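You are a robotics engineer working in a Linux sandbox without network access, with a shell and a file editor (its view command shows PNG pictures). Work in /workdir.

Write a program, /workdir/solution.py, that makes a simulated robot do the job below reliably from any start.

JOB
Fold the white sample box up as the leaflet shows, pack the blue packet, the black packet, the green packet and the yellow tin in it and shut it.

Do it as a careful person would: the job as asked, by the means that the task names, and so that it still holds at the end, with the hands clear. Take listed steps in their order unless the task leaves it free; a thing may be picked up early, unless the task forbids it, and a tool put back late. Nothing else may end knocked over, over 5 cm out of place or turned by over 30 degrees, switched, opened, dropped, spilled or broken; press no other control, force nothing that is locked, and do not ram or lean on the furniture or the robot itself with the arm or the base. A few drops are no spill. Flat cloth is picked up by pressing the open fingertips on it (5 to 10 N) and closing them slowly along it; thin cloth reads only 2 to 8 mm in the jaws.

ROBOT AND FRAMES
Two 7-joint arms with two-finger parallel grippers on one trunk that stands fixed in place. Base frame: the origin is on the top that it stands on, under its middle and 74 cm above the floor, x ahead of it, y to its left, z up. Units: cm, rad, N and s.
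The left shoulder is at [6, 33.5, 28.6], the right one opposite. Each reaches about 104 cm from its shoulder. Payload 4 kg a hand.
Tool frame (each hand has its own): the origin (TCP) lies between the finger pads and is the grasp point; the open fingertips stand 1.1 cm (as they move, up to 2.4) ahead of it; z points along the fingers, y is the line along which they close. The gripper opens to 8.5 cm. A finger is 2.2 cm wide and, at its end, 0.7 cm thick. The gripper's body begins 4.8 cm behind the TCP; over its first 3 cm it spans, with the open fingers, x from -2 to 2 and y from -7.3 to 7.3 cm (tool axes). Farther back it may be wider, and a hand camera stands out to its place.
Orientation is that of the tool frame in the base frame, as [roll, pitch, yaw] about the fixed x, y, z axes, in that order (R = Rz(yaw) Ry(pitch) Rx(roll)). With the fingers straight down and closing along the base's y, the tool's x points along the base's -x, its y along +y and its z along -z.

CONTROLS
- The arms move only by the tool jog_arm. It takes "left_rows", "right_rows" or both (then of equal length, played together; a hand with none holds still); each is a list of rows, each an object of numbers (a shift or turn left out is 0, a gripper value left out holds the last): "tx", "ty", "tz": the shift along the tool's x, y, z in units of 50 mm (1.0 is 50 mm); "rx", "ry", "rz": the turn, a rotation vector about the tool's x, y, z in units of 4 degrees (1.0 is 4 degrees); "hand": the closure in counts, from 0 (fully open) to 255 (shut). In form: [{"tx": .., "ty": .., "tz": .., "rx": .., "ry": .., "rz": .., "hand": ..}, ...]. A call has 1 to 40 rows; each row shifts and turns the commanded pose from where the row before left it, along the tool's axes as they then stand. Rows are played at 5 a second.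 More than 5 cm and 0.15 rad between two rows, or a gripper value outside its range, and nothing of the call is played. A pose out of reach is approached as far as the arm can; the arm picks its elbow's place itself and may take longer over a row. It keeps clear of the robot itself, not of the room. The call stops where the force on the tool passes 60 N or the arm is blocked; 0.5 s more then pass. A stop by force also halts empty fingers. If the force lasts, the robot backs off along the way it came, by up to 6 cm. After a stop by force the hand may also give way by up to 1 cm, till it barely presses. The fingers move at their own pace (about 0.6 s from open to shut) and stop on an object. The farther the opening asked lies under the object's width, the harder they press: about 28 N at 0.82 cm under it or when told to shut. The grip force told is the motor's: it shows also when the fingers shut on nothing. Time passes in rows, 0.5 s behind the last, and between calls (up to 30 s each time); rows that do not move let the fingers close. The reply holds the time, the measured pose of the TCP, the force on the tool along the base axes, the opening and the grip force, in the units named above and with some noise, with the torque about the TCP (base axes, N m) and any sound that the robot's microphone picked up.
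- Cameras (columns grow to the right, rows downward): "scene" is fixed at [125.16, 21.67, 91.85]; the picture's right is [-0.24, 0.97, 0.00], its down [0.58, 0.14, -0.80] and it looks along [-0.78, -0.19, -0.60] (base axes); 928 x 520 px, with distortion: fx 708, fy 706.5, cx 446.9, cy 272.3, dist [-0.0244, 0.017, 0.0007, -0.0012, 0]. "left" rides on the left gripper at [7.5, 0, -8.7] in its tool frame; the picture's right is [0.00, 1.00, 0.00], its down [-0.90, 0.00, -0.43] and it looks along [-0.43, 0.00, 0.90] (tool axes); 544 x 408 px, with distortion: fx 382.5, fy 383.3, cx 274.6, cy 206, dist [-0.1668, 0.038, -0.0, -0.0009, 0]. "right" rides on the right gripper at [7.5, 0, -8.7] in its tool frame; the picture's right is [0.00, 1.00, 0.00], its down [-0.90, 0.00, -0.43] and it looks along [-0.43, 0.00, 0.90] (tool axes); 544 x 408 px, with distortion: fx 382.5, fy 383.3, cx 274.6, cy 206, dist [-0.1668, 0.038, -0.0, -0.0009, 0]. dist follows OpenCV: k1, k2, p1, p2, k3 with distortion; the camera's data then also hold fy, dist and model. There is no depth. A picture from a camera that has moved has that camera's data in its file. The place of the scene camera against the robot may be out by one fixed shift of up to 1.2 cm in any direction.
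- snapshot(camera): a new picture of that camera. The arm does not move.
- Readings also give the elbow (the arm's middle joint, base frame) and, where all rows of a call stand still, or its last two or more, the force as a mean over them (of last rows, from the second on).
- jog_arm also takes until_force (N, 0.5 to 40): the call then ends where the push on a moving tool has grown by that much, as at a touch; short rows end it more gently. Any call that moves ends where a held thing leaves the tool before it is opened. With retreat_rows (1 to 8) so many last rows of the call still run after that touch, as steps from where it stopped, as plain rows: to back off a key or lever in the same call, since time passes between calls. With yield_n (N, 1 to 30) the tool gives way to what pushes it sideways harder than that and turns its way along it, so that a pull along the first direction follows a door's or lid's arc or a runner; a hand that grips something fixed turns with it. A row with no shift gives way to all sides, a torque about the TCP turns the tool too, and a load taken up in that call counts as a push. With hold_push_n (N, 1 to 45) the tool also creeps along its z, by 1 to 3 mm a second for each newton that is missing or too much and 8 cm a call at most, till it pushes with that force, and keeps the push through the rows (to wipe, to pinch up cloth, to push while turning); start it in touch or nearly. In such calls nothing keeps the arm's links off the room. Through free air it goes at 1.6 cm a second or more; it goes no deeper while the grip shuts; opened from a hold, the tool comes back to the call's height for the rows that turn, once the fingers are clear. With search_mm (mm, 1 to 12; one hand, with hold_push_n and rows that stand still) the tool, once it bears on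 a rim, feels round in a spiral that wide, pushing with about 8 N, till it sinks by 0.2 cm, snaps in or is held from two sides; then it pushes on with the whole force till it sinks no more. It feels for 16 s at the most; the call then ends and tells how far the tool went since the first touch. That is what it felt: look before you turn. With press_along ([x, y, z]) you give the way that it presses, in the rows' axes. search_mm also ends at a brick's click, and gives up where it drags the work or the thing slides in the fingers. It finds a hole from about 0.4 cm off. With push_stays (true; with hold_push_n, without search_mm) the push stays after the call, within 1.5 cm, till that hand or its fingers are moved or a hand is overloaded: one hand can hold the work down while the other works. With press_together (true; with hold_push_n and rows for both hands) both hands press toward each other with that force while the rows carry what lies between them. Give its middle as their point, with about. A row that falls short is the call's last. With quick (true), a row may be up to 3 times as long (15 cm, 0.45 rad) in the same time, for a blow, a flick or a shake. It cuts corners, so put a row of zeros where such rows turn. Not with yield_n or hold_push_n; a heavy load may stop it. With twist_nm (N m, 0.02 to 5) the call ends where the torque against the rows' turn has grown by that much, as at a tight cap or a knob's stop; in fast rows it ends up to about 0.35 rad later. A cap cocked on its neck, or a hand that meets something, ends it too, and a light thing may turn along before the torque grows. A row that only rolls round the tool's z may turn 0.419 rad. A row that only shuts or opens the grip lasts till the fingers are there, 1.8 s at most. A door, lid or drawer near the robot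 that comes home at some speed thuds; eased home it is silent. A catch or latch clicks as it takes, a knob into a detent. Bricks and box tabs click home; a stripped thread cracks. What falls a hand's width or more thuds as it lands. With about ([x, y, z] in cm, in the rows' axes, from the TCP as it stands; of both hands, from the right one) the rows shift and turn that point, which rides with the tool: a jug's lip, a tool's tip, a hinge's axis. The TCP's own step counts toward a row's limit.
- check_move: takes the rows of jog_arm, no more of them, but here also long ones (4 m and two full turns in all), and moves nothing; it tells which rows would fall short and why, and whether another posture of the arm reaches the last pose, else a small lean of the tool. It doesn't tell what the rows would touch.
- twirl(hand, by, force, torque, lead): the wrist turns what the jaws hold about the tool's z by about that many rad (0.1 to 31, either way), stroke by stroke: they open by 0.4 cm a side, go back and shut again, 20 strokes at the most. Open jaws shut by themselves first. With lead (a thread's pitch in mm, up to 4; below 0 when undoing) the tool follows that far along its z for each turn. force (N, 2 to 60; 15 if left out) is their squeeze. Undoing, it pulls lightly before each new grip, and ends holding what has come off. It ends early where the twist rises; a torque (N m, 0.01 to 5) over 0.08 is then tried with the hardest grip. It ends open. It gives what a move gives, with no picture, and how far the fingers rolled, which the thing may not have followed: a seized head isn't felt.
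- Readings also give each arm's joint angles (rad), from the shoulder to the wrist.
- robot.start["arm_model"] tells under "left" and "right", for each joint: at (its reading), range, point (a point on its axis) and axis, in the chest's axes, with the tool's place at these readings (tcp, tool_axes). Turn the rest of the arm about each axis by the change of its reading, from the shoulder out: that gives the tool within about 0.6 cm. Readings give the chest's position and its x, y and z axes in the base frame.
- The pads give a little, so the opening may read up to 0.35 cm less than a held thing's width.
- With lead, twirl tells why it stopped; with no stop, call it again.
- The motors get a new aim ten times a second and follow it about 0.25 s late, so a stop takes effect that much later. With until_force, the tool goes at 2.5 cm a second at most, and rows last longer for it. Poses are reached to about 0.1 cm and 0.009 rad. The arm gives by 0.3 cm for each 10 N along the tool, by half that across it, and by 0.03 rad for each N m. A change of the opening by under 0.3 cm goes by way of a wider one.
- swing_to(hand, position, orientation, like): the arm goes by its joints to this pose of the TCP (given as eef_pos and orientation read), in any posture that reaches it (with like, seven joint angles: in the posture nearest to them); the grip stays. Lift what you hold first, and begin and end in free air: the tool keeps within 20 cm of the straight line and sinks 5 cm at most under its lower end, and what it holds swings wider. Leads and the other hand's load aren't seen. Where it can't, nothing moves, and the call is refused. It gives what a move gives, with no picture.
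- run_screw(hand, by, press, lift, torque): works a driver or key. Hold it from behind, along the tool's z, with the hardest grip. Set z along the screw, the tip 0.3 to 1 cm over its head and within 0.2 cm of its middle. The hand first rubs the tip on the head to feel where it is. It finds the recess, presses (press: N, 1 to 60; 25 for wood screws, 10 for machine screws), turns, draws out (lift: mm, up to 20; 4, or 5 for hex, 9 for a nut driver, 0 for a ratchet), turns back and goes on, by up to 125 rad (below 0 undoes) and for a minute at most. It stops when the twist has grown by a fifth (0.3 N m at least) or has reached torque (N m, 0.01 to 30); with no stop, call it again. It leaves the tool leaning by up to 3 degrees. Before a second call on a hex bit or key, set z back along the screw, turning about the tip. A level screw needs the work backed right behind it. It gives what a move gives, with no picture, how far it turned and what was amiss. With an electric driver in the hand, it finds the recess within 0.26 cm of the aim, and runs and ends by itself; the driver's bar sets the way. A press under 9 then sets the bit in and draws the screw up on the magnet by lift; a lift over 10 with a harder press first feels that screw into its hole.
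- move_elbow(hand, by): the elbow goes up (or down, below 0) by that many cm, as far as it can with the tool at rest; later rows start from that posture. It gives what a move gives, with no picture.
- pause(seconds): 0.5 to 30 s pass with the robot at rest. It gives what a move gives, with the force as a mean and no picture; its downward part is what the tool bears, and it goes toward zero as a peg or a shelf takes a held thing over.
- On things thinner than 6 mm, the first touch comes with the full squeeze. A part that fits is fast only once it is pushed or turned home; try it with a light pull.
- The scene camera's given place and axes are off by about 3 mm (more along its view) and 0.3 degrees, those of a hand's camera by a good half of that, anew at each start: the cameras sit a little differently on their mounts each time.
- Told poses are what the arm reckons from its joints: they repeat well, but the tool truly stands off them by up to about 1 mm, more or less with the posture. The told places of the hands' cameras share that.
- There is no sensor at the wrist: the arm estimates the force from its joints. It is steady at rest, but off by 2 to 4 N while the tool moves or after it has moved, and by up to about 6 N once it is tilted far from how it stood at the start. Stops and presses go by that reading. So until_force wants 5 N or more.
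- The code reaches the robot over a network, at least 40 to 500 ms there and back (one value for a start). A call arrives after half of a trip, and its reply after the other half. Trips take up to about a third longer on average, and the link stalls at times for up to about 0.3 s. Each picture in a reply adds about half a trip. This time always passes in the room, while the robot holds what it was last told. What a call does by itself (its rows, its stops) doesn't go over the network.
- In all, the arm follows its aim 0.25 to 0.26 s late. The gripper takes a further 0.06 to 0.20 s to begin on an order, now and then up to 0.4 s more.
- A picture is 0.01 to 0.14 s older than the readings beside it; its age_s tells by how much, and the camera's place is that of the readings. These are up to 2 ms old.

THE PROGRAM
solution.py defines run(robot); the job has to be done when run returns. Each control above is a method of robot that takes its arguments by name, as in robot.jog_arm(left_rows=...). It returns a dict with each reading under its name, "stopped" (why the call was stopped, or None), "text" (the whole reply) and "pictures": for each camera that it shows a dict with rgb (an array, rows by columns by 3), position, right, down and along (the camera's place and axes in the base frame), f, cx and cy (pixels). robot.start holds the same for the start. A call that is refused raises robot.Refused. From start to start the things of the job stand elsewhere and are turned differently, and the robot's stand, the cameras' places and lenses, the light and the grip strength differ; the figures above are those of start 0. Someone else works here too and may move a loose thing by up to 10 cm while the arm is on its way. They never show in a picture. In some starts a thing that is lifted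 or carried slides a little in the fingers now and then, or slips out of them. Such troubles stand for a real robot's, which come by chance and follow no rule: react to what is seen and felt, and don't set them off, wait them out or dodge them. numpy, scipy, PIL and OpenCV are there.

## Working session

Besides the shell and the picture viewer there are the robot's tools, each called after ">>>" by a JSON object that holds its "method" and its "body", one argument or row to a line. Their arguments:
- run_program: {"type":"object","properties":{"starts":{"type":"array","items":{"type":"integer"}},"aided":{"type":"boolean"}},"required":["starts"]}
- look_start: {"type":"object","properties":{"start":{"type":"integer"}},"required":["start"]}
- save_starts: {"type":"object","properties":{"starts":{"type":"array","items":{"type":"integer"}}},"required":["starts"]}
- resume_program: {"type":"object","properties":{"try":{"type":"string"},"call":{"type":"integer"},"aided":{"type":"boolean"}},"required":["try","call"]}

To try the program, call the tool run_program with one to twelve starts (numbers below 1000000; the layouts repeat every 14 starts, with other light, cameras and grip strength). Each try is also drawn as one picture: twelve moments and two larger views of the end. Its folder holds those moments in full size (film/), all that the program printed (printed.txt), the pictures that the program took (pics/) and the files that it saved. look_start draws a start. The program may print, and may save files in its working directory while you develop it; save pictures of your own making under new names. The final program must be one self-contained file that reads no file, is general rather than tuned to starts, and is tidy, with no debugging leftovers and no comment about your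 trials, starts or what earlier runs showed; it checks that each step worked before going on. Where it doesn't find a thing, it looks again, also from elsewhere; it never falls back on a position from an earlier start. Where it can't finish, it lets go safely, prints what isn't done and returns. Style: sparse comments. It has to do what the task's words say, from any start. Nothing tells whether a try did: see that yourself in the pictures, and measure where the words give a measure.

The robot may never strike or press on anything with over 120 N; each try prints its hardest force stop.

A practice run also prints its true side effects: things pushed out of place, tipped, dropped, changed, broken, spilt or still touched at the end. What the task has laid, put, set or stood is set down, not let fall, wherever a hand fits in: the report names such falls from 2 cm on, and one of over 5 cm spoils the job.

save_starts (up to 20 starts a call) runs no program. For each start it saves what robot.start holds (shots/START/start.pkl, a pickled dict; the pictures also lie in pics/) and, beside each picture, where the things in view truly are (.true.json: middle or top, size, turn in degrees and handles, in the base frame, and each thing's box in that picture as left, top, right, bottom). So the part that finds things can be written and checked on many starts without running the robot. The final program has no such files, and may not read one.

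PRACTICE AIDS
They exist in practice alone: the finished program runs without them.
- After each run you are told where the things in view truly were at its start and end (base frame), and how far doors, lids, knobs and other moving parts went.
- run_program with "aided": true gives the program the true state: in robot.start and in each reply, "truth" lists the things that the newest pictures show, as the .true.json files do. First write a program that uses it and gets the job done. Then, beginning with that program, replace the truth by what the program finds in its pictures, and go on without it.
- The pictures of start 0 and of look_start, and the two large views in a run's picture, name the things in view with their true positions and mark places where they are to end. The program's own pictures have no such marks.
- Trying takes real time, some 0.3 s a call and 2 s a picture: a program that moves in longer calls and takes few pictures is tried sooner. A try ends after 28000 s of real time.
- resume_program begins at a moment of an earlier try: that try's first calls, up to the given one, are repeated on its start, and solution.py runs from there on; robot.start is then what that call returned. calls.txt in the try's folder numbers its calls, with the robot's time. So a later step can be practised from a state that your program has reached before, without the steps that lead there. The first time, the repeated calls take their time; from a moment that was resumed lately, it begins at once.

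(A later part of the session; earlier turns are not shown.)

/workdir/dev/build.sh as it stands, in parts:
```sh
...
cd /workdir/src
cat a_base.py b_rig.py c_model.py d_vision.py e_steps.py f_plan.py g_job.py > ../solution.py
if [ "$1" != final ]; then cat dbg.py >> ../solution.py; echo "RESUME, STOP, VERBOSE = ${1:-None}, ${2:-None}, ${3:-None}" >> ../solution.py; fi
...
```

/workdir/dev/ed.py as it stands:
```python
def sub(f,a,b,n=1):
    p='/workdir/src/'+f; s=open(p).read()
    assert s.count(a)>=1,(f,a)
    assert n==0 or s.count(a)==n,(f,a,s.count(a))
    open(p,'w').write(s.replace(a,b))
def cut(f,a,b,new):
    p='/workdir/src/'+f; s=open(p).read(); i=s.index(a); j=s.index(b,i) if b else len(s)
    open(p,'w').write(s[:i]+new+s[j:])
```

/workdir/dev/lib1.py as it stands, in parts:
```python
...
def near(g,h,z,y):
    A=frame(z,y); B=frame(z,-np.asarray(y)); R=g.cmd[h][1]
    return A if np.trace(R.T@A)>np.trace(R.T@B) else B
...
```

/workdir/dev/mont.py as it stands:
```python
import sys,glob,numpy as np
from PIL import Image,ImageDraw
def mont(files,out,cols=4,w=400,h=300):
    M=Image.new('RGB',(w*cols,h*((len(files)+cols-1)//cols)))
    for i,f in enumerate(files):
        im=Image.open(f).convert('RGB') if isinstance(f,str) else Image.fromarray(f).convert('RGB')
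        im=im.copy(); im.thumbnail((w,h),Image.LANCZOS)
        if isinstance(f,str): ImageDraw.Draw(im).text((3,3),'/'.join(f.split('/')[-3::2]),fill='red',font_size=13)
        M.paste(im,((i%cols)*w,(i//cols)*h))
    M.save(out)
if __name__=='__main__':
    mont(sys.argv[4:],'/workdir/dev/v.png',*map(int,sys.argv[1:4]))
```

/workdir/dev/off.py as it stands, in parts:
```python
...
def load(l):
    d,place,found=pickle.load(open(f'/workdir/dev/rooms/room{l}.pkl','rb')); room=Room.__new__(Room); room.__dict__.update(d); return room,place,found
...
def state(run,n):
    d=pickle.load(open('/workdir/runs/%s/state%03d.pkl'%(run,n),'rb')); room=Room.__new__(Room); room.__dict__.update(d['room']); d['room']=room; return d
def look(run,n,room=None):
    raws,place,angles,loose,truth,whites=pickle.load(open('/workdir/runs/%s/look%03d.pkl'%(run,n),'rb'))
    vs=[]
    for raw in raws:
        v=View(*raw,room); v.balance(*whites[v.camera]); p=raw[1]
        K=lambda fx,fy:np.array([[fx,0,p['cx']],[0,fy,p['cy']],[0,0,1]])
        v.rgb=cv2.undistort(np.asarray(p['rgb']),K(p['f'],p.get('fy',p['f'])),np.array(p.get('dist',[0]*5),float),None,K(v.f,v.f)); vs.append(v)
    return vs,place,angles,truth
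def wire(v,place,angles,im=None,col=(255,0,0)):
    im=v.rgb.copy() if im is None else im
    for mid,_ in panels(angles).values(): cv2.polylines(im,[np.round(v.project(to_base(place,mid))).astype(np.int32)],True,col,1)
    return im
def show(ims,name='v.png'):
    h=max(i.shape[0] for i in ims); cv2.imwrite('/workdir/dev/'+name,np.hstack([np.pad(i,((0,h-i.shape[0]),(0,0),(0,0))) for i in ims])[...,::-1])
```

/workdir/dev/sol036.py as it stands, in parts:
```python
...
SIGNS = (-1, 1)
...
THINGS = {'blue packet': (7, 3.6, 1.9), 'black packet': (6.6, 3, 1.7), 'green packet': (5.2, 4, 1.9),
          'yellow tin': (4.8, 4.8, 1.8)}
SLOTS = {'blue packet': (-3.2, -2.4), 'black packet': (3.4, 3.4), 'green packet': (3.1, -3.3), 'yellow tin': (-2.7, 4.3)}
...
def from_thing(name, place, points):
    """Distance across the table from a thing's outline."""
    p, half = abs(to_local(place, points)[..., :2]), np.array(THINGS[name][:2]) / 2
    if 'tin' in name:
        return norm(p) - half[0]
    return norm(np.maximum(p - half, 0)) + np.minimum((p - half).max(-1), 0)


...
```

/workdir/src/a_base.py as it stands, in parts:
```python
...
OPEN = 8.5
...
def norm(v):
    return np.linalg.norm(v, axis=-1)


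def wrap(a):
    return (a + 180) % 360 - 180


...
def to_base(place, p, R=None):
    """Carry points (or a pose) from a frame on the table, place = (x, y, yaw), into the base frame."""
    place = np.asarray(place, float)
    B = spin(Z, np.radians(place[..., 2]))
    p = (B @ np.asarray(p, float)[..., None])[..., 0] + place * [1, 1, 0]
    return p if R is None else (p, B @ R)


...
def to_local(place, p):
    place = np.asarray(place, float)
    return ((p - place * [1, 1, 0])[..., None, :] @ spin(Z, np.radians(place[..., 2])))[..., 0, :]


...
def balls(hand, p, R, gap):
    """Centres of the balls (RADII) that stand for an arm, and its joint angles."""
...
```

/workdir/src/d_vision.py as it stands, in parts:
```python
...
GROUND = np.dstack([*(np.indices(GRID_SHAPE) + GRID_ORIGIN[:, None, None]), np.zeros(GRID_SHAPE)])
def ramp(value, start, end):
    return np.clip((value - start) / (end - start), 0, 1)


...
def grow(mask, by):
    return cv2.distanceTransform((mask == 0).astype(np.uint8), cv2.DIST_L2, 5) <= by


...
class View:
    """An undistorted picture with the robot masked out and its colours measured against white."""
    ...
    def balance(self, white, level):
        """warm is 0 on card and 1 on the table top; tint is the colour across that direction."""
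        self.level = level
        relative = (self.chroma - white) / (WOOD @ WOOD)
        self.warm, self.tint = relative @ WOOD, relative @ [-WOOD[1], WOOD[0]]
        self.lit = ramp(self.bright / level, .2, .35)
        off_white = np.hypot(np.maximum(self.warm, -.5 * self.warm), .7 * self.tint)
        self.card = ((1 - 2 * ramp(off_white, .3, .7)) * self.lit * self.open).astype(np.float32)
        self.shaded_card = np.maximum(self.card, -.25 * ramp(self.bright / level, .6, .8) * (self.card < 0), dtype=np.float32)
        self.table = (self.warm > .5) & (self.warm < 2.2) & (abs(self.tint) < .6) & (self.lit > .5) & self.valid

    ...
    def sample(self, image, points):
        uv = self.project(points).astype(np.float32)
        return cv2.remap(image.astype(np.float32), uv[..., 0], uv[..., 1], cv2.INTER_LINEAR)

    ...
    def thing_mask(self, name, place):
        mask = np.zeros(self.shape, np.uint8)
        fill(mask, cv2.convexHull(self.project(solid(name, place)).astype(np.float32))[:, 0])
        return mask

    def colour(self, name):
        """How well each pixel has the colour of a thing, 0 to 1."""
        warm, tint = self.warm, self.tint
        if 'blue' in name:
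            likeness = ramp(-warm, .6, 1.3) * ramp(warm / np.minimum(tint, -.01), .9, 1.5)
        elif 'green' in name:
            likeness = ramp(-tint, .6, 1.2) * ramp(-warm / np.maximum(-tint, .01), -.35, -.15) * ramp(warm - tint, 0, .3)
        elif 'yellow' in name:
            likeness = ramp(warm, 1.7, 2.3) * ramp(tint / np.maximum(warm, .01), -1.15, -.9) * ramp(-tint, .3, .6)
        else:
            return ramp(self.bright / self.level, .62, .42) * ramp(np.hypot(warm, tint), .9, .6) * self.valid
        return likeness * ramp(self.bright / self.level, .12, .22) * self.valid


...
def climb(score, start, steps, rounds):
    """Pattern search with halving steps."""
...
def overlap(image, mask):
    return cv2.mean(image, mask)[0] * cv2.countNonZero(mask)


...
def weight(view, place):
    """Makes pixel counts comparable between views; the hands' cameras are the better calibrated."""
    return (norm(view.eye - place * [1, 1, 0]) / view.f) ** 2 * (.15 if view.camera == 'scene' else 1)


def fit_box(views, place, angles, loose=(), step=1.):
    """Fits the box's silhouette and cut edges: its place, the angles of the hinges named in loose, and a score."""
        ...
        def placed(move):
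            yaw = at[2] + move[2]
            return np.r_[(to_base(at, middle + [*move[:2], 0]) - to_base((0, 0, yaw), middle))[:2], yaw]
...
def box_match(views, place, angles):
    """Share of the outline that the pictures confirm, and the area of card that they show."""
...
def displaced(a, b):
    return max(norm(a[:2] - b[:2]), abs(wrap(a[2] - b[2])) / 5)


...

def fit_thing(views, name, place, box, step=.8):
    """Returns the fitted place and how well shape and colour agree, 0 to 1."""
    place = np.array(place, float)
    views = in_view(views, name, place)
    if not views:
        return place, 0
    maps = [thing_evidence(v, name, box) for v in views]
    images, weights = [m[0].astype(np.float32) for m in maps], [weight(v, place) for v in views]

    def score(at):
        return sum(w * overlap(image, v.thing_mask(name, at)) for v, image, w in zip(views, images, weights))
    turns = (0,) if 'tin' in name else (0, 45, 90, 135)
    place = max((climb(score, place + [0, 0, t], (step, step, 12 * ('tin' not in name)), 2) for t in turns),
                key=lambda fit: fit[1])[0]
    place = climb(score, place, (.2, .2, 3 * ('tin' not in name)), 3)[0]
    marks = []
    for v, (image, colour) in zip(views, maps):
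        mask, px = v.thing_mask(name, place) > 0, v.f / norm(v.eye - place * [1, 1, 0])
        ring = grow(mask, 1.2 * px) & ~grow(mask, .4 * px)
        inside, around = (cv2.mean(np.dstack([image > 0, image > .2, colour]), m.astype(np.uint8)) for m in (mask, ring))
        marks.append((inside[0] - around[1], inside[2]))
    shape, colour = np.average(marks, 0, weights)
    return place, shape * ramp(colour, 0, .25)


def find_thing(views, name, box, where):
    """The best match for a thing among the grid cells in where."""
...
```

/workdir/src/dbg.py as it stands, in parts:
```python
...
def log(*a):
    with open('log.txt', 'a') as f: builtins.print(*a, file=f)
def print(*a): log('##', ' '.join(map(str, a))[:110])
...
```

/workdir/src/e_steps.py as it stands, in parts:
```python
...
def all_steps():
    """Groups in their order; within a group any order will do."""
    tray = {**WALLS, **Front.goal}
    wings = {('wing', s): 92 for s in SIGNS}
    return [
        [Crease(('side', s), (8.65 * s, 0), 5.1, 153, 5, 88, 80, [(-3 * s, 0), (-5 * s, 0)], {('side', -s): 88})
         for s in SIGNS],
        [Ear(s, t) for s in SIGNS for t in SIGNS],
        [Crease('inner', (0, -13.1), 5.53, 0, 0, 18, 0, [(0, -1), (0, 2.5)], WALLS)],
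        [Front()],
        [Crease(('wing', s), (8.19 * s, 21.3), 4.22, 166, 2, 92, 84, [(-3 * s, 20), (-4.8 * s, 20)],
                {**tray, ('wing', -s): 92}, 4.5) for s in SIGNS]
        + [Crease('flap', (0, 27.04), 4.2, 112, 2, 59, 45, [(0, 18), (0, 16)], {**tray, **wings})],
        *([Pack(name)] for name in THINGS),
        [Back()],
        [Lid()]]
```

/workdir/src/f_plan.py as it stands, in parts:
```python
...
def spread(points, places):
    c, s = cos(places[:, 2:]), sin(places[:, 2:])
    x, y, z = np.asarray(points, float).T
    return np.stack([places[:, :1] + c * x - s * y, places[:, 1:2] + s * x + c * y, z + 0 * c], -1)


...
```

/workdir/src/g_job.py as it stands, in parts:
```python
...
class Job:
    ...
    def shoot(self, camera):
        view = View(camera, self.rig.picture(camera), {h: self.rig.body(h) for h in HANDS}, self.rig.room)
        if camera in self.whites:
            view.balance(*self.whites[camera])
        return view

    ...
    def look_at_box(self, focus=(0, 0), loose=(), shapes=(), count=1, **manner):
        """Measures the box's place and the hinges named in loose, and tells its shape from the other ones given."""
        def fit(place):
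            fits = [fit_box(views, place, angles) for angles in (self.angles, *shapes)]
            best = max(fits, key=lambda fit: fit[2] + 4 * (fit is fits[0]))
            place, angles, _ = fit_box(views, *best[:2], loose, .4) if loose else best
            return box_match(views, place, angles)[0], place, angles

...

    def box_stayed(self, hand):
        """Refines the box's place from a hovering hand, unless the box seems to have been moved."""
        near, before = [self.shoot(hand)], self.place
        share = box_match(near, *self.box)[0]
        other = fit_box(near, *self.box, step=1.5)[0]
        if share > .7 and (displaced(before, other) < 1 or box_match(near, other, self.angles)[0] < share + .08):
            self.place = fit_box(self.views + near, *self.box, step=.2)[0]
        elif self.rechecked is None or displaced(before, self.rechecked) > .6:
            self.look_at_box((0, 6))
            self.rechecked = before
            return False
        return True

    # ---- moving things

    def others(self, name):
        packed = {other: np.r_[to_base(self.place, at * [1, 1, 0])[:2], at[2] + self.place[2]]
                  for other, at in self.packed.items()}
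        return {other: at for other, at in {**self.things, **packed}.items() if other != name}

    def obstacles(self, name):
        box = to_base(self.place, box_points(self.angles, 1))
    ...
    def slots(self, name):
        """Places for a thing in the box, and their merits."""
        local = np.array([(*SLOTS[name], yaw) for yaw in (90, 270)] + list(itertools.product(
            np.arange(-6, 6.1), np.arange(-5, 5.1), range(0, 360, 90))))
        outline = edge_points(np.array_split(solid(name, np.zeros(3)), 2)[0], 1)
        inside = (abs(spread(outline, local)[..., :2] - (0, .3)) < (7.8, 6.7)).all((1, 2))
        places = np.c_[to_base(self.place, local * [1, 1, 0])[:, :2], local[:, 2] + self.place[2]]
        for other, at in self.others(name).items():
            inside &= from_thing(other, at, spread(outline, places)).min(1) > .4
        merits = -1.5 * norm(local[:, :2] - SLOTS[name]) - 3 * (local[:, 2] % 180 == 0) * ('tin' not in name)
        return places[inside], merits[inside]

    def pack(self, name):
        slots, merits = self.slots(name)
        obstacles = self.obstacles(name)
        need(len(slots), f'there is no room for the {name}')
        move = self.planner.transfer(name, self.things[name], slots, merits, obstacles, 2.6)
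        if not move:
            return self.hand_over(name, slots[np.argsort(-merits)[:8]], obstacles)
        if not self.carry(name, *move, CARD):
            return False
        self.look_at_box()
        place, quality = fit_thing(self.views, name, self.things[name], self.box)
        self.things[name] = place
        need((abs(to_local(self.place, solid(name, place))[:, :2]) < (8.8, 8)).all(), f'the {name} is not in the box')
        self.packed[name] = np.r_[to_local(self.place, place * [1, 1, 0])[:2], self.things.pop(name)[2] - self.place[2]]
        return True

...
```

View /workdir/dev/v.png

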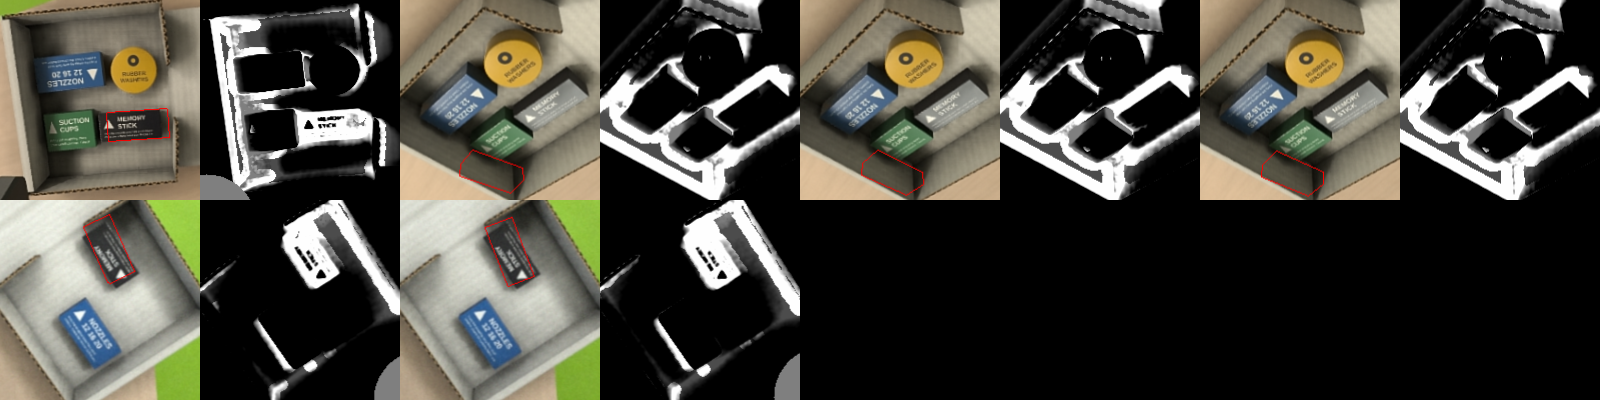

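```bash
cd /workdir/src && cat > /tmp/e.py <<'EOF'
exec(open('../dev/ed.py').read())
sub('d_vision.py', """        self.lit = ramp(self.bright / level, .2, .35)
""", """        self.lit, self.tone = ramp(self.bright / level, .2, .35), np.log(self.bright / level + .12, dtype=np.float32)
""")
sub('d_vision.py', """            return ramp(self.bright / self.level, .62, .42) * ramp(np.hypot(warm, tint), .9, .6) * self.valid
""", """            sharp = abs(cv2.Laplacian(cv2.GaussianBlur(self.tone, (0, 0), 1), cv2.CV_32F)) > .05  # shadows are soft
            dark = ramp(self.bright / self.level, .62, .42) * ramp(np.hypot(warm, tint), .9, .6) * self.valid
            return dark * (.3 + .7 * grow(sharp, .7 * self.f / self.eye[2]))
""")
sub('d_vision.py', """    def colour(self, name):""", """    def contrast(self, name, place):
        \"\"\"How much of the outline of a packet's top shows as an edge, 0 to 1.\"\"\"
        half, u = np.array(THINGS[name][:2]) / 2, np.linspace(-.85, .85, 9)
        rims = [np.array([(*corner, THINGS[name][2]) for s in SIGNS for t in u for corner in ((s * a, t * b), (t * a, s * b))])
                for a, b in (half - .2, half + .2)]
        inside, outside = self.sample(self.tone, to_base(place, rims))
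        return ramp(abs(outside - inside), .03, .25).mean()

    def colour(self, name):""")
sub('d_vision.py', """        return sum(w * overlap(image, v.thing_mask(name, at)) for v, image, w in zip(views, images, weights))
""", """        return sum(w * overlap(image, v.thing_mask(name, at)) + (EDGE * v.contrast(name, at) if 'black' in name else 0)
                   for v, image, w in zip(views, images, weights))
""")
EOF
python3 /tmp/e.py; cd ../dev; cat > t2.py <<'EOF'
exec(open('off.py').read())
import glob
cases=[]
for f in sorted(glob.glob('../runs/04[02]_*/look*.pkl')):
    run,n=f.split('/')[2],int(f[-7:-4]); raws,place,angles,loose,T,w=pickle.load(open(f,'rb'))
    if 'black packet' not in T or angles.get('back',0)>40 or 'flap' not in angles: continue
    t=T['black packet']; true=np.r_[t['centre'][:2],t['yaw']]
    if norm(true[:2]-place[:2])>8: continue
    vs,*_=look(run,n); cases.append((run,n,vs[:1],place,angles,true))
for EDGE in (0,15,30,60):
    E=[]
    for run,n,vs,place,angles,true in cases:
        got,q=find_thing(vs,'black packet',(place,angles),norm(GROUND[...,:2]-place[:2])<20)
        loc,q2=fit_thing(vs,'black packet',true+[.3,-.3,0],(place,angles))
        E.append((norm(got[:2]-true[:2]),abs(wrap(2*(got[2]-true[2]))/2),q,norm(loc[:2]-true[:2]),abs(wrap(2*(loc[2]-true[2]))/2),q2,vs[0].contrast('black packet',got),vs[0].contrast('black packet',loc)))
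    E=np.array(E); bad=(E[:,0]>.8)|(E[:,1]>8)|(E[:,3]>.8)|(E[:,4]>8); print(EDGE,'bad',bad.sum(),'of',len(E),'median',np.median(E,0),'min',E.min(0)[[2,5,6,7]],flush=True); print(E[bad])
EOF
time python3 t2.py
```

```text
0 bad 8 of 55 median [0.4  1.5  0.78 0.39 1.5  0.78 0.76 0.72] min [0.5  0.13 0.41 0.36]
[[ 0.25  2.75  0.73  0.82  3.    0.71  0.9   0.69]
 [ 0.91  0.75  0.73  0.91  0.75  0.73  0.72  0.72]
 [12.21 75.    0.5   2.87 87.    0.34  0.42  0.36]
 [12.37 84.    0.56  4.4  54.    0.13  0.42  0.36]
 [12.33 81.    0.56  0.76  3.    0.4   0.44  0.6 ]
 [ 0.86  9.5   0.74  0.86  9.    0.74  0.65  0.66]
 [ 0.41  2.    0.71  0.96 12.    0.73  0.84  0.7 ]
 [ 0.64 12.5   0.76  0.58 12.    0.75  0.58  0.54]]
15 bad 5 of 55 median [0.32 1.25 0.76 0.32 0.75 0.76 0.93 0.94] min [0.58 0.38 0.56 0.74]
[[ 1.84 17.    0.63  0.3   0.    0.61  0.61  0.79]
 [ 0.18  1.5   0.76  1.21  3.75  0.69  0.98  0.95]
 [12.67 90.    0.6   0.76  0.    0.4   0.59  0.74]
 [12.79 83.25  0.6   0.47  0.75  0.38  0.56  0.8 ]
 [12.75 82.5   0.59  0.46  1.5   0.39  0.57  0.82]]
30 bad 11 of 55 median [0.32 1.5  0.74 0.35 1.5  0.74 0.94 0.95] min [0.44 0.39 0.57 0.68]
[[ 0.81 19.75  0.55  0.91  1.5   0.61  0.78  0.85]
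 [ 1.28  7.    0.54  0.61  4.5   0.65  0.74  0.68]
 [ 0.41  1.    0.78  0.93  3.    0.73  0.9   0.9 ]
 [ 0.32  0.25  0.57  0.58 18.    0.51  0.86  0.76]
 [ 1.18  7.25  0.68  0.45  8.25  0.77  0.86  0.91]
 [ 2.15 23.75  0.53  0.38  0.75  0.61  0.7   0.74]
 [12.67 90.    0.6   0.76  0.75  0.39  0.59  0.76]
 [12.85 83.25  0.6   0.46  0.75  0.39  0.57  0.82]
 [12.76 84.    0.6   0.46  1.5   0.39  0.57  0.82]
 [ 2.15 14.    0.44  0.52  1.5   0.73  0.7   0.93]
 [ 0.83  0.25  0.68  0.79  0.75  0.7   0.97  0.96]]
60 bad 15 of 55 median [0.41 1.5  0.71 0.42 0.75 0.72 0.95 0.96] min [0.45 0.38 0.57 0.7 ]
[[ 0.99 16.25  0.45  0.54  8.25  0.65  0.81  0.7 ]
 [ 0.73 16.5   0.62  0.21  1.5   0.69  0.78  0.89]
 [ 0.43  3.    0.81  1.35  4.5   0.71  0.87  0.85]
 [ 1.36  2.5   0.52  1.38  0.    0.47  0.76  0.77]
 [ 0.9   4.    0.72  0.93  3.    0.73  0.91  0.9 ]
 [ 0.32  1.    0.57  0.58 18.75  0.51  0.85  0.76]
 [ 1.39  0.5   0.49  1.39  0.75  0.48  0.79  0.8 ]
 [12.67 89.25  0.59  0.47  0.    0.38  0.59  0.83]
 [12.85 83.25  0.6   0.46  0.75  0.39  0.57  0.82]
 [12.81 83.25  0.6   0.46  1.5   0.39  0.58  0.82]
 [ 0.3   1.    0.72  1.43  8.25  0.59  0.95  0.86]
 [ 1.35  2.    0.51  0.52  1.5   0.73  0.73  0.93]
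 [ 0.81  0.25  0.67  0.78  0.75  0.66  0.99  0.99]
 [ 0.78  1.25  0.66  0.81  0.    0.67  0.98  0.98]
 [ 1.2   4.    0.56  0.35  0.75  0.77  0.9   1.  ]]
real	2m25.351s
user	2m25.017s
sys	0m0.884s
```

```bash
cd /workdir/src && cat > /tmp/e.py <<'EOF'
exec(open('../dev/ed.py').read())
sub('d_vision.py', "(EDGE * v.contrast(name, at) if 'black' in name else 0)", "(12 * v.contrast(name, at) if 'black' in name else 0)")
sub('d_vision.py', """def fit_thing(views, name, place, box, step=.8):
    \"\"\"Returns the fitted place and how well shape and colour agree, 0 to 1.\"\"\"
""", """def fit_thing(views, name, place, box, step=.8, turns=(0, 45, 90, 135)):
    \"\"\"Returns the fitted place and how well shape and colour agree, 0 to 1.\"\"\"
""")
sub('d_vision.py', """    turns = (0,) if 'tin' in name else (0, 45, 90, 135)
    place = max((climb(score, place + [0, 0, t], (step, step, 12 * ('tin' not in name)), 2) for t in turns),
                key=lambda fit: fit[1])[0]
    place = climb(score, place, (.2, .2, 3 * ('tin' not in name)), 3)[0]
""", """    turns, scale = ((0,), np.array([1, 1, 0])) if 'tin' in name else (turns, np.array([1, 1, 15]))
    place = max((climb(score, place + [0, 0, t], step * scale, 2) for t in turns), key=lambda fit: fit[1])[0]
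    place = climb(score, place, .2 * scale, 3)[0]
""")
sub('g_job.py', """        place, quality = fit_thing(self.views, name, self.things[name], self.box)
        self.things[name] = place
""", """        place = self.things[name] = fit_thing(self.views, name, self.things[name], self.box, .2, [0])[0]
""")
sub('g_job.py', """            np.arange(-6, 6.1), np.arange(-5, 5.1), range(0, 360, 90))))""", """            np.arange(-6, 6.1, .5), np.arange(-5, 5.1, .5), range(0, 360, 90))))""")
sub('g_job.py', """        for other, at in self.others(name).items():
            inside &= from_thing(other, at, spread(outline, places)).min(1) > .4
        merits = -1.5 * norm(local[:, :2] - SLOTS[name]) - 3 * (local[:, 2] % 180 == 0) * ('tin' not in name)
        return places[inside], merits[inside]
""", """        spare = np.min([from_thing(*other, spread(outline, places)).min(1) for other in self.others(name).items()], 0)
        merits = (4 * np.minimum(spare, .5) - 1.5 * norm(local[:, :2] - SLOTS[name])
                  - 3 * (local[:, 2] % 180 == 0) * ('tin' not in name))
        return places[inside & (spare > .1)], merits[inside & (spare > .1)]
""")
EOF
python3 /tmp/e.py; sed -n '/FOLD front/,/Setback/p' ../runs/042_start3/log.txt | cut -c1-150
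```

```text
[185 525s 475r] FOLD front left 1 0
     >> 207 jog_arm heard: click, click
   look at [ 50.6  30.9 176.6] err [ 0.04 -0.15] 0.6 m1.00 n1 front=90 | fw=90 iw=99 wt=80
[211 604s 545r] FOLD flap right 0 0
   settle 0.00 bears 0.96
   look at [ 50.3  30.9 176.8] err [ 0.36 -0.03] 0.8 m0.99 n1 flap=62 | fw=90 iw=99 lf=64 wt=80
[231 654s 583r] FOLD w- left 0 1
   settle 0.16 bears 0.95
   look at [ 50.4  30.9 176.8] err [ 0.11 -0.05] 0.8 m0.99 n1 w-=104 | fw=90 iw=99 llwng=97 lf=64 wt=80
[251 711s 633r] SLIDE left [-9.  0.  5.] 0.0 to [  50.4   30.9 -173.2] 2
[260 745s 651r] FOLD w+ right 0 1
   settle 0.27 bears 0.77
   look at [  50.5   31.  -172.7] err [ 0.09 -0.2 ] 0.3 m0.98 n1 w+=95 | fw=90 iw=99 llwng=97 lf=64 rlwng=94 wt=80
[281 799s 689r] PACK blue packet left db0.0 [47. 55. 81.] -> [ 53.  34. 277.] err [-0.05 -0.  ]
[293 827s 707r] PACK black packet left db0.5 [26. 38.  0.] -> [ 48.  27. 458.] err [-0.2  0.1]
     >> 300 jog_arm stopped in row 14 (left hand): the force on the tool changed by as much as was asked
[304 853s 723r] PACK green packet left db0.0 [37. 42. 95.] -> [ 47.  34. 277.] err [ 0.  -0.1]
[316 880s 742r] PACK yellow tin left db0.0 [57. 53.  0.] -> [ 54.  27. 278.] err [ 0.  -0.1]
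[327 906s 757r] FOLD back right 0 0
   look at [  50.5   31.3 -172.3] err [0.01 0.69] 0.7 m0.93 n1 back=-2 | fw=90 iw=99 llwng=97 lf=24 rlwng=94 wt=78
## Setback: the fold stands at only -2 degrees
```

```bash
cd /workdir/dev; sed -n 327,348p ../runs/042_start3/calls.txt | tr '\n' ';'; ls ../runs/042_start3/pics | grep png | sed -n '/^3[0-5]/p' | tr '\n' ' '; ls ../runs/042_start3/film; python3 - <<'EOF'
import pickle,glob
for f in sorted(glob.glob('../runs/042_start3/look*'))[-14:-6]:
    r,p,a,l,T,w=pickle.load(open(f,'rb')); print(f[-7:-4],T['lid flap']['now'],T['inside']['top'],T['inside']['yaw'],p)
EOF
```

```text
327 905.9 s snapshot;328 912.4 s jog_arm;329 912.5 s snapshot;330 914.0 s jog_arm;331 917.5 s jog_arm;332 918.4 s jog_arm;333 922.1 s jog_arm;334 924.0 s jog_arm;335 925.5 s jog_arm;336 931.6 s jog_arm;337 934.3 s pause;338 938.8 s jog_arm;339 940.3 s jog_arm;340 941.5 s jog_arm;341 946.5 s jog_arm;342 946.7 s snapshot;343 949.6 s jog_arm;344 952.6 s jog_arm;345 952.8 s snapshot;346 957.7 s jog_arm;347 957.9 s snapshot;348 964.2 s jog_arm;304_left.png 307_right.png 326_left.png 328_left.png 339_left.png 341_left.png 350_left.png 352_left.png 00_0s.png
01_39s.png
02_90s.png
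03_118s.png
04_183s.png
05_261s.png
06_377s.png
07_536s.png
08_737s.png
09_861s.png
10_1020s.png
11_1143s.png
281 64.2 [50.6, 30.6, 0.3] -173.0 [ 50.46967235  30.95687513 187.325     ]
293 64.2 [50.6, 30.6, 0.3] -173.0 [ 50.58741238  30.84594477 187.5125    ]
304 64.2 [50.6, 30.6, 0.3] -173.0 [ 50.49150586  30.95923176 187.1375    ]
316 64.2 [50.6, 30.6, 0.3] -173.0 [ 50.58670525  30.84502902 187.5125    ]
327 64.2 [50.6, 30.6, 0.3] -173.0 [ 50.52474172  30.83685761 187.5125    ]
342 24.0 [50.4, 31.8, 0.3] -173.0 [ 50.45613287  31.28166903 187.7       ]
347 24.0 [50.4, 31.8, 0.3] -173.0 [ 50.47399515  30.85517902 187.5125    ]
363 22.5 [50.5, 31.1, 0.3] -173.0 [ 50.58185771  30.03726053 187.5125    ]
```

```bash
cd /workdir/dev; ls ../runs/042_start3/pics/*.png | wc -l; grep -c snapshot ../runs/042_start3/calls.txt; ls ../runs/042_start3/pics | grep png | tail -22 | tr '\n' ' '; grep snapshot ../runs/042_start3/calls.txt | tail -22 | cut -d' ' -f1 | tr '\n' ' '; cat ../runs/042_start3/pics/307_right.json | head -c 700
```

```text
79
76
352_left.png 363_left.png 365_left.png 374_left.png 377_right.png 390_left.png 393_left.png 395_left.png 399_right.png 412_left.png 415_left.png 417_left.png 421_right.png 434_right.png 437_left.png 439_left.png 443_right.png 445_left.png 448_right.png 450_left.png 452_right.png 466_right.png 306 316 318 327 329 342 345 347 350 363 366 368 371 384 387 389 392 394 397 399 401 414 {"position": [31.18, 7.23, 18.85], "right": [-0.1139, 0.9935, -0.0004], "down": [0.8972, 0.103, 0.4295], "along": [0.4266, 0.0486, -0.9032], "f": 382.5, "cx": 274.6, "cy": 206.0, "fy": 383.3, "dist": [-0.1668, 0.038, -0.0, -0.0009, 0], "model": "radial", "age_s": 0.08}
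```

```bash
cd /workdir/dev; python3 mont.py 3 544 408 ../runs/042_start3/pics/377_right.png ../runs/042_start3/pics/390_left.png ../runs/042_start3/pics/399_right.png; cat ../runs/042_start3/pics/377_right.json; python3 - <<'EOF'
exec(open('off.py').read())
d=state('042_start3',327); print(d['place'],d['angles'])
G=all_steps(); w=G[-2][0].works[0]; print(placed(d['place'],[w.hover]))
EOF
```

```text
{"position": [56.09, -11.05, 12.7], "right": [-0.9911, -0.1333, 0.0043], "down": [-0.0721, 0.5624, 0.8238], "along": [-0.1122, 0.8161, -0.5669], "f": 382.5, "cx": 274.6, "cy": 206.0, "fy": 383.3, "dist": [-0.1668, 0.038, -0.0, -0.0009, 0], "model": "radial", "age_s": 0.095}[ 50.52  30.84 187.51] {('side', -1): 88, ('side', 1): 88, ('ear', -1, -1): 86, ('ear', 1, -1): 86, ('ear', 1, 1): 86, ('ear', -1, 1): 86, 'inner': 100, 'front': 90, 'top': 80, 'flap': 59, ('wing', -1): 92, ('wing', 1): 92}
[(array([54.64, -0.37,  8.96]), array([[ 0.11, -0.99, -0.07],
       [-0.86, -0.13,  0.5 ],
       [-0.5 ,  0.  , -0.87]]), 8.5)]
```

View /workdir/dev/v.png

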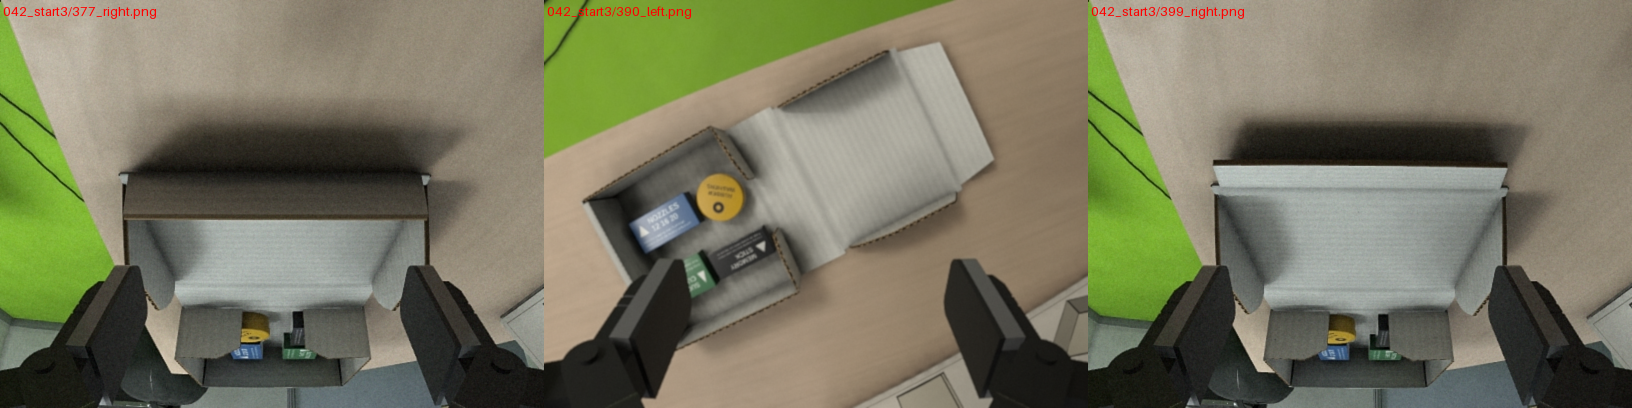

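```bash
cd /workdir/dev; cat >> off.py <<'EOF'
import json
def picview(run,name,whites,room=None,gap=OPEN):
    p=json.load(open('/workdir/runs/%s/pics/%s.json'%(run,name))); p['rgb']=cv2.imread('/workdir/runs/%s/pics/%s.png'%(run,name))[...,::-1].copy(); h=name.split('_')[1]
    r,dn,al=(np.array(p[k]) for k in('right','down','along')); x=-.903*dn-.43*al; z=-.43*dn+.903*al; R=np.stack([x,r,z],1); t=np.array(p['position'])-R@(7.5,0,-8.7)
    v=View(h,p,{h:balls(h,t,R,gap)[0]},room); v.balance(*whites[h]); K=lambda fx,fy:np.array([[fx,0,p['cx']],[0,fy,p['cy']],[0,0,1]])
    v.rgb=cv2.undistort(p['rgb'],K(p['f'],p['fy']),np.array(p['dist'],float),None,K(v.f,v.f)); return v
EOF
cat > t.py <<'EOF'
exec(open('off.py').read())
d=state('042_start3',327); vs,place,angles,T=look('042_start3',327,d['room']); near=[picview('042_start3','377_right',d['whites'],d['room'])]
box=d['place'],d['angles']
print(box_match(near,*box)[0]); other=fit_box(near,*box,step=1.5)[0]; print(other,box_match(near,other,box[1])[0]); new=fit_box(vs+near,*box,step=.2)[0]; print(new, to_local(box[0],new*[1,1,0]), [weight(v,place) for v in vs+near])
show([wire(near[0],*box),wire(near[0],new,box[1]),np.dstack([(127+127*near[0].card).astype(np.uint8)]*3)])
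EOF
python3 t.py
```

```text
0.7251900543195676
[ 50.26  32.13 187.51] 0.7119910455687469
[ 50.32  32.02 187.51] [ 0.05 -1.2   0.  ] [np.float64(0.01244528503156509), np.float64(0.015059004695084232)]
```

View /workdir/dev/v.png

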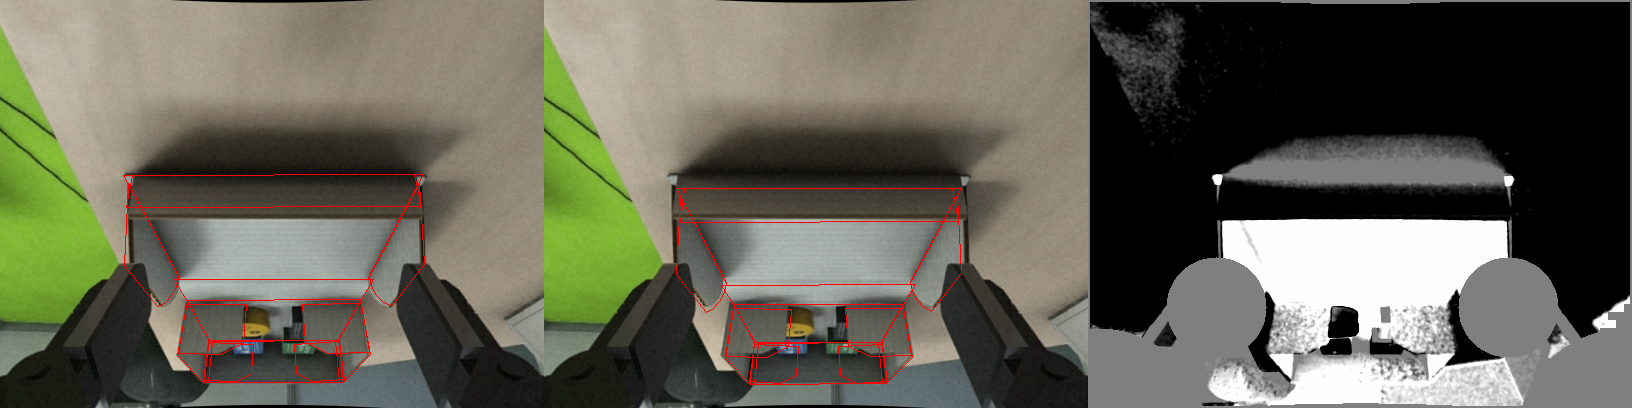

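```bash
cd /workdir/dev; cat > t.py <<'EOF'
exec(open('off.py').read())
import glob,re,os
def job(run):
    snaps=[int(l.split()[0]) for l in open(f'../runs/{run}/calls.txt') if 'snapshot' in l]
    pics=sorted((os.path.basename(f)[:-4] for f in glob.glob(f'../runs/{run}/pics/*.png')),key=lambda s:int(s.split('_')[0]))[3:]
    assert len(pics)==len(snaps)
    L=[l for l in open(f'../runs/{run}/log.txt') if l.startswith('[')]; out=[]
    for l,nx in zip(L,L[1:]+['[9999']):
        w=l.split(); n=int(w[0][1:])
        if w[3] not in('FOLD','SLIDE') or nx.startswith(w[0]+' ') or not os.path.exists(f'../runs/{run}/look{n:03d}.pkl'): continue
        d=state(run,n); vs,place,angles,T=look(run,n,d['room']); k=next(i for i,s in enumerate(snaps) if s>n)
        near=[picview(run,pics[k],d['whites'],d['room'])]; box=d['place'],{**d['angles'],**({'flap':63} if 'flap' in d['angles'] else {})}
        if 'inside' not in T: continue
        t=T['inside']; tp=np.r_[(np.array(t['top'])-to_base((0,0,t['yaw']),(0,.17,0)))[:2],t['yaw']]
        err=lambda p:np.r_[to_local(tp,p*[1,1,0])[:2],wrap(p[2]-tp[2])]
        share=box_match(near,*box)[0]; other=fit_box(near,*box,step=1.5)[0]; new=fit_box(vs+near,*box,step=.2)[0]
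        out.append((run,n,w[4][:2] if w[3]=='FOLD' else 'sl',err(box[0]),err(new),err(other),share,box_match(near,other,box[1])[0]))
    return out
from multiprocessing import Pool
res=sum(Pool(2).map(job,['042_start%d'%i for i in (0,2,3,5,6)]+['040_start10']),[]); pickle.dump(res,open('/tmp/hov.pkl','wb'))
for k in sorted({r[2] for r in res}):
    R=[r for r in res if r[2]==k]; A=np.array([np.r_[r[3],r[4],r[5]] for r in R]); S=np.array([r[6:] for r in R])
    print(k,len(R),'rms',np.sqrt((A**2).mean(0)),'max',abs(A).max(0)[:6],'share',S[:,0].min().round(2),(S[:,1]-S[:,0]).max().round(2))
EOF
time python3 t.py
```

```text
ba 7 rms [0.12 0.83 0.52 0.15 1.   0.5  0.21 1.02 0.64] max [0.25 1.36 0.89 0.3  1.34 0.83] share 0.52 0.16
e+ 13 rms [0.1  0.2  0.51 0.18 0.16 0.56 0.32 1.26 1.01] max [0.16 0.4  1.16 0.29 0.3  1.16] share 0.74 0.18
e- 12 rms [0.11 0.19 0.46 0.08 0.18 0.46 0.78 0.31 2.62] max [0.22 0.36 0.79 0.17 0.36 0.79] share 0.78 0.16
fl 4 rms [0.22 0.16 0.42 0.23 0.14 0.6  0.12 0.17 0.32] max [0.33 0.2  0.61 0.33 0.25 0.99] share 0.74 0.23
fr 10 rms [0.14 0.24 0.33 0.11 0.14 0.25 0.43 0.51 1.93] max [0.34 0.39 0.67 0.21 0.24 0.52] share 0.78 0.17
in 6 rms [0.1  0.21 0.42 0.11 0.15 0.37 0.16 0.14 0.37] max [0.22 0.35 0.67 0.22 0.25 0.56] share 0.96 0.03
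li 6 rms [0.23 0.24 0.42 0.2  1.58 0.65 4.76 4.34 8.29] max [0.43 0.53 0.84 0.27 3.01 1.1 ] share 0.59 0.41
s+ 7 rms [0.14 0.17 0.38 0.14 0.18 0.33 0.17 0.18 0.32] max [0.23 0.28 0.6  0.28 0.31 0.44] share 0.99 0.01
s- 2 rms [0.14 0.21 0.47 0.1  0.17 0.56 0.14 0.27 0.65] max [0.2  0.29 0.64 0.11 0.24 0.79] share 0.98 0.01
sl 12 rms [0.15 0.14 0.46 0.21 0.14 0.43 0.26 0.2  0.51] max [0.29 0.31 0.8  0.4  0.32 0.8 ] share 0.95 0.02
w+ 5 rms [0.15 0.19 0.41 0.14 0.22 0.52 0.17 0.18 0.44] max [0.19 0.26 0.61 0.23 0.38 0.91] share 0.91 0.04
w- 5 rms [0.22 0.12 0.51 0.21 0.14 0.64 0.27 0.3  1.49] max [0.36 0.19 0.8  0.36 0.26 1.1 ] share 0.82 0.18
real	0m23.573s
user	0m41.811s
sys	0m0.690s
```

```bash
cd /workdir/src && cat > /tmp/e.py <<'EOF'
exec(open('../dev/ed.py').read())
cut('g_job.py', "    def box_stayed(self, hand):", "    # ---- moving things", '''    def box_stayed(self, hand):
        """A hovering hand's picture can only raise a doubt, which a look from above then settles."""
        near, before = [self.shoot(hand)], self.place
        share = box_match(near, *self.box)[0]
        other = fit_box(near, *self.box, step=1.5)[0]
        if share > .6 and (displaced(before, other) < 1.4 or box_match(near, other, self.angles)[0] < share + .08):
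            return True
        if self.rechecked is not None and displaced(before, self.rechecked) < .7:
            return True
        self.look_at_box((0, 6))
        self.rechecked = before
        return False

''')
sub('e_steps.py', "4.2, 112, 2, 59, 45,", "4.2, 112, 2, 63, 45,")
EOF
python3 /tmp/e.py; cd ../runs/042_start5; cut -c1-130 log.txt | grep -v "look\|settle" | sed -n 1,60p; sed -n 300,308p calls.txt | tr '\n' ';'; ls film
```

```text
[37 88s 96r] survey at [ 13.6 -16.3  33.2] err [ 0.04 -0.13] 0.2 blu [ 29 -51  34] bla [ 32 -35 105] gre [ 39 -39 132] yel [ 24 -4
[37 88s 97r] SLIDE left [1. 3. 3.] 0.5 to [  7.6 -20.3  33.2] 4
[48 116s 118r] FOLD s+ left 0 23
## Setback: no free way for the arms
[53 133s 131r] FOLD s+ left 0 23
[72 185s 189r] PARK black packet right db0.5 [ 32. -35. 105.] -> [ 34. -60.  30.] err [0.3 0. ]
[83 225s 226r] SLIDE right [9. 1. 5.] 0.5 to [ 22.6 -19.5  42.7] 8
[94 264s 257r] PARK green packet right db0.0 [ 39. -39. 132.] -> [38. 18. 30.] err [0.1 0.2]
     >> 102 jog_arm stopped in row 15 (right hand): the force on the tool changed by as much as was asked
[104 299s 286r] SLIDE right [ 9. -1.  5.] 0.5 to [ 42.6 -25.5  83.4] 11
[114 337s 308r] FOLD s- right 0 0
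[134 393s 354r] FOLD e-- right 1 0
[154 452s 394r] FOLD e+- right 1 13
[172 501s 435r] PARK yellow tin right db0.5 [ 24. -43.  30.] -> [12.  0. 30.] err [ 0.25 -0.05]
## Setback: the yellow tin is not between the fingers
   found yellow tin [ 31. -40.   0.] err [ 0.15 -0.1 ]
[187 540s 467r] PARK yellow tin right db0.5 [ 31. -40.   0.] -> [ 12.   0. 300.] err [ 0.15 -0.1 ]
     >> 194 jog_arm stopped in row 15 (right hand): the force on the tool changed by as much as was asked
[196 572s 495r] SLIDE right [-9.  0.  5.] 0.0 to [ 42.7 -27.3 113.6] 4
[205 600s 524r] PARK blue packet right db0.5 [ 29. -51.  34.] -> [ 14. -12.  30.] err [ 0.3 -0.1]
[215 634s 553r] SLIDE right [-9.  0.  5.] 0.0 to [ 44.4 -29.5 143.8] 4
[224 664s 581r] PARK black packet right db0.0 [ 34. -60.  30.] -> [ 12.  12. 150.] err [ 0.  -0.1]
     >> 232 jog_arm stopped in row 15 (right hand): the force on the tool changed by as much as was asked
[234 703s 613r] SLIDE right [-9.  0.  5.] 0.0 to [  44.6  -41.1 -176.2] 7
[243 737s 632r] FOLD e-+ right 1 5
[259 781s 660r] FOLD e++ right 0 5
[275 824s 688r] FOLD inner left 0 0
[290 864s 722r] SLIDE right [-9.  0.  5.] 0.0 to [ 40.6 -47.2  -5.6] 18
[300 898s 747r] FOLD front right 0 3
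     >> 307 jog_arm stopped in row 11 (left hand): the arm was blocked
## Setback: the left hand stopped: stopped in row 11 (left hand): the arm was blocked; the commanded pose is now 
[318 950s 777r] FOLD front right 0 1
   hover False at [ 40.6 -47.3  -5.6] err [ 0.17 -0.33] 0.4
[323 970s 788r] FOLD front right 0 1
     >> 337 jog_arm stopped in row 1 (left hand): the arm was blocked
## Setback: the left hand stopped: stopped in row 1 (left hand): the arm was blocked; the commanded pose is now t
[347 1038s 833r] FOLD front right 0 3
     >> 354 jog_arm stopped in row 11 (left hand): the arm was blocked
## Setback: the left hand stopped: stopped in row 11 (left hand): the arm was blocked; the commanded pose is now 
[365 1087s 863r] FOLD front right 0 2
## Setback: the tabs did not click home
## Stopped, as the tabs did not click home. Not done: front, ('wing', -1), ('wing', 1), flap, blue packet, black 
END 959r fw=45 iw=14 lbe=79 lfe=86 ls=80 rbe=77 rfe=87 rs=69 wt=5
300 898.4 s snapshot;301 906.1 s jog_arm;302 906.3 s snapshot;303 907.9 s jog_arm;304 911.6 s jog_arm;305 912.5 s jog_arm;306 915.4 s jog_arm;307 918.9 s jog_arm;308 925.0 s jog_arm;00_0s.png
01_34s.png
02_76s.png
03_121s.png
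04_183s.png
05_258s.png
06_374s.png
07_477s.png
08_679s.png
09_938s.png
10_1047s.png
11_1218s.png
```

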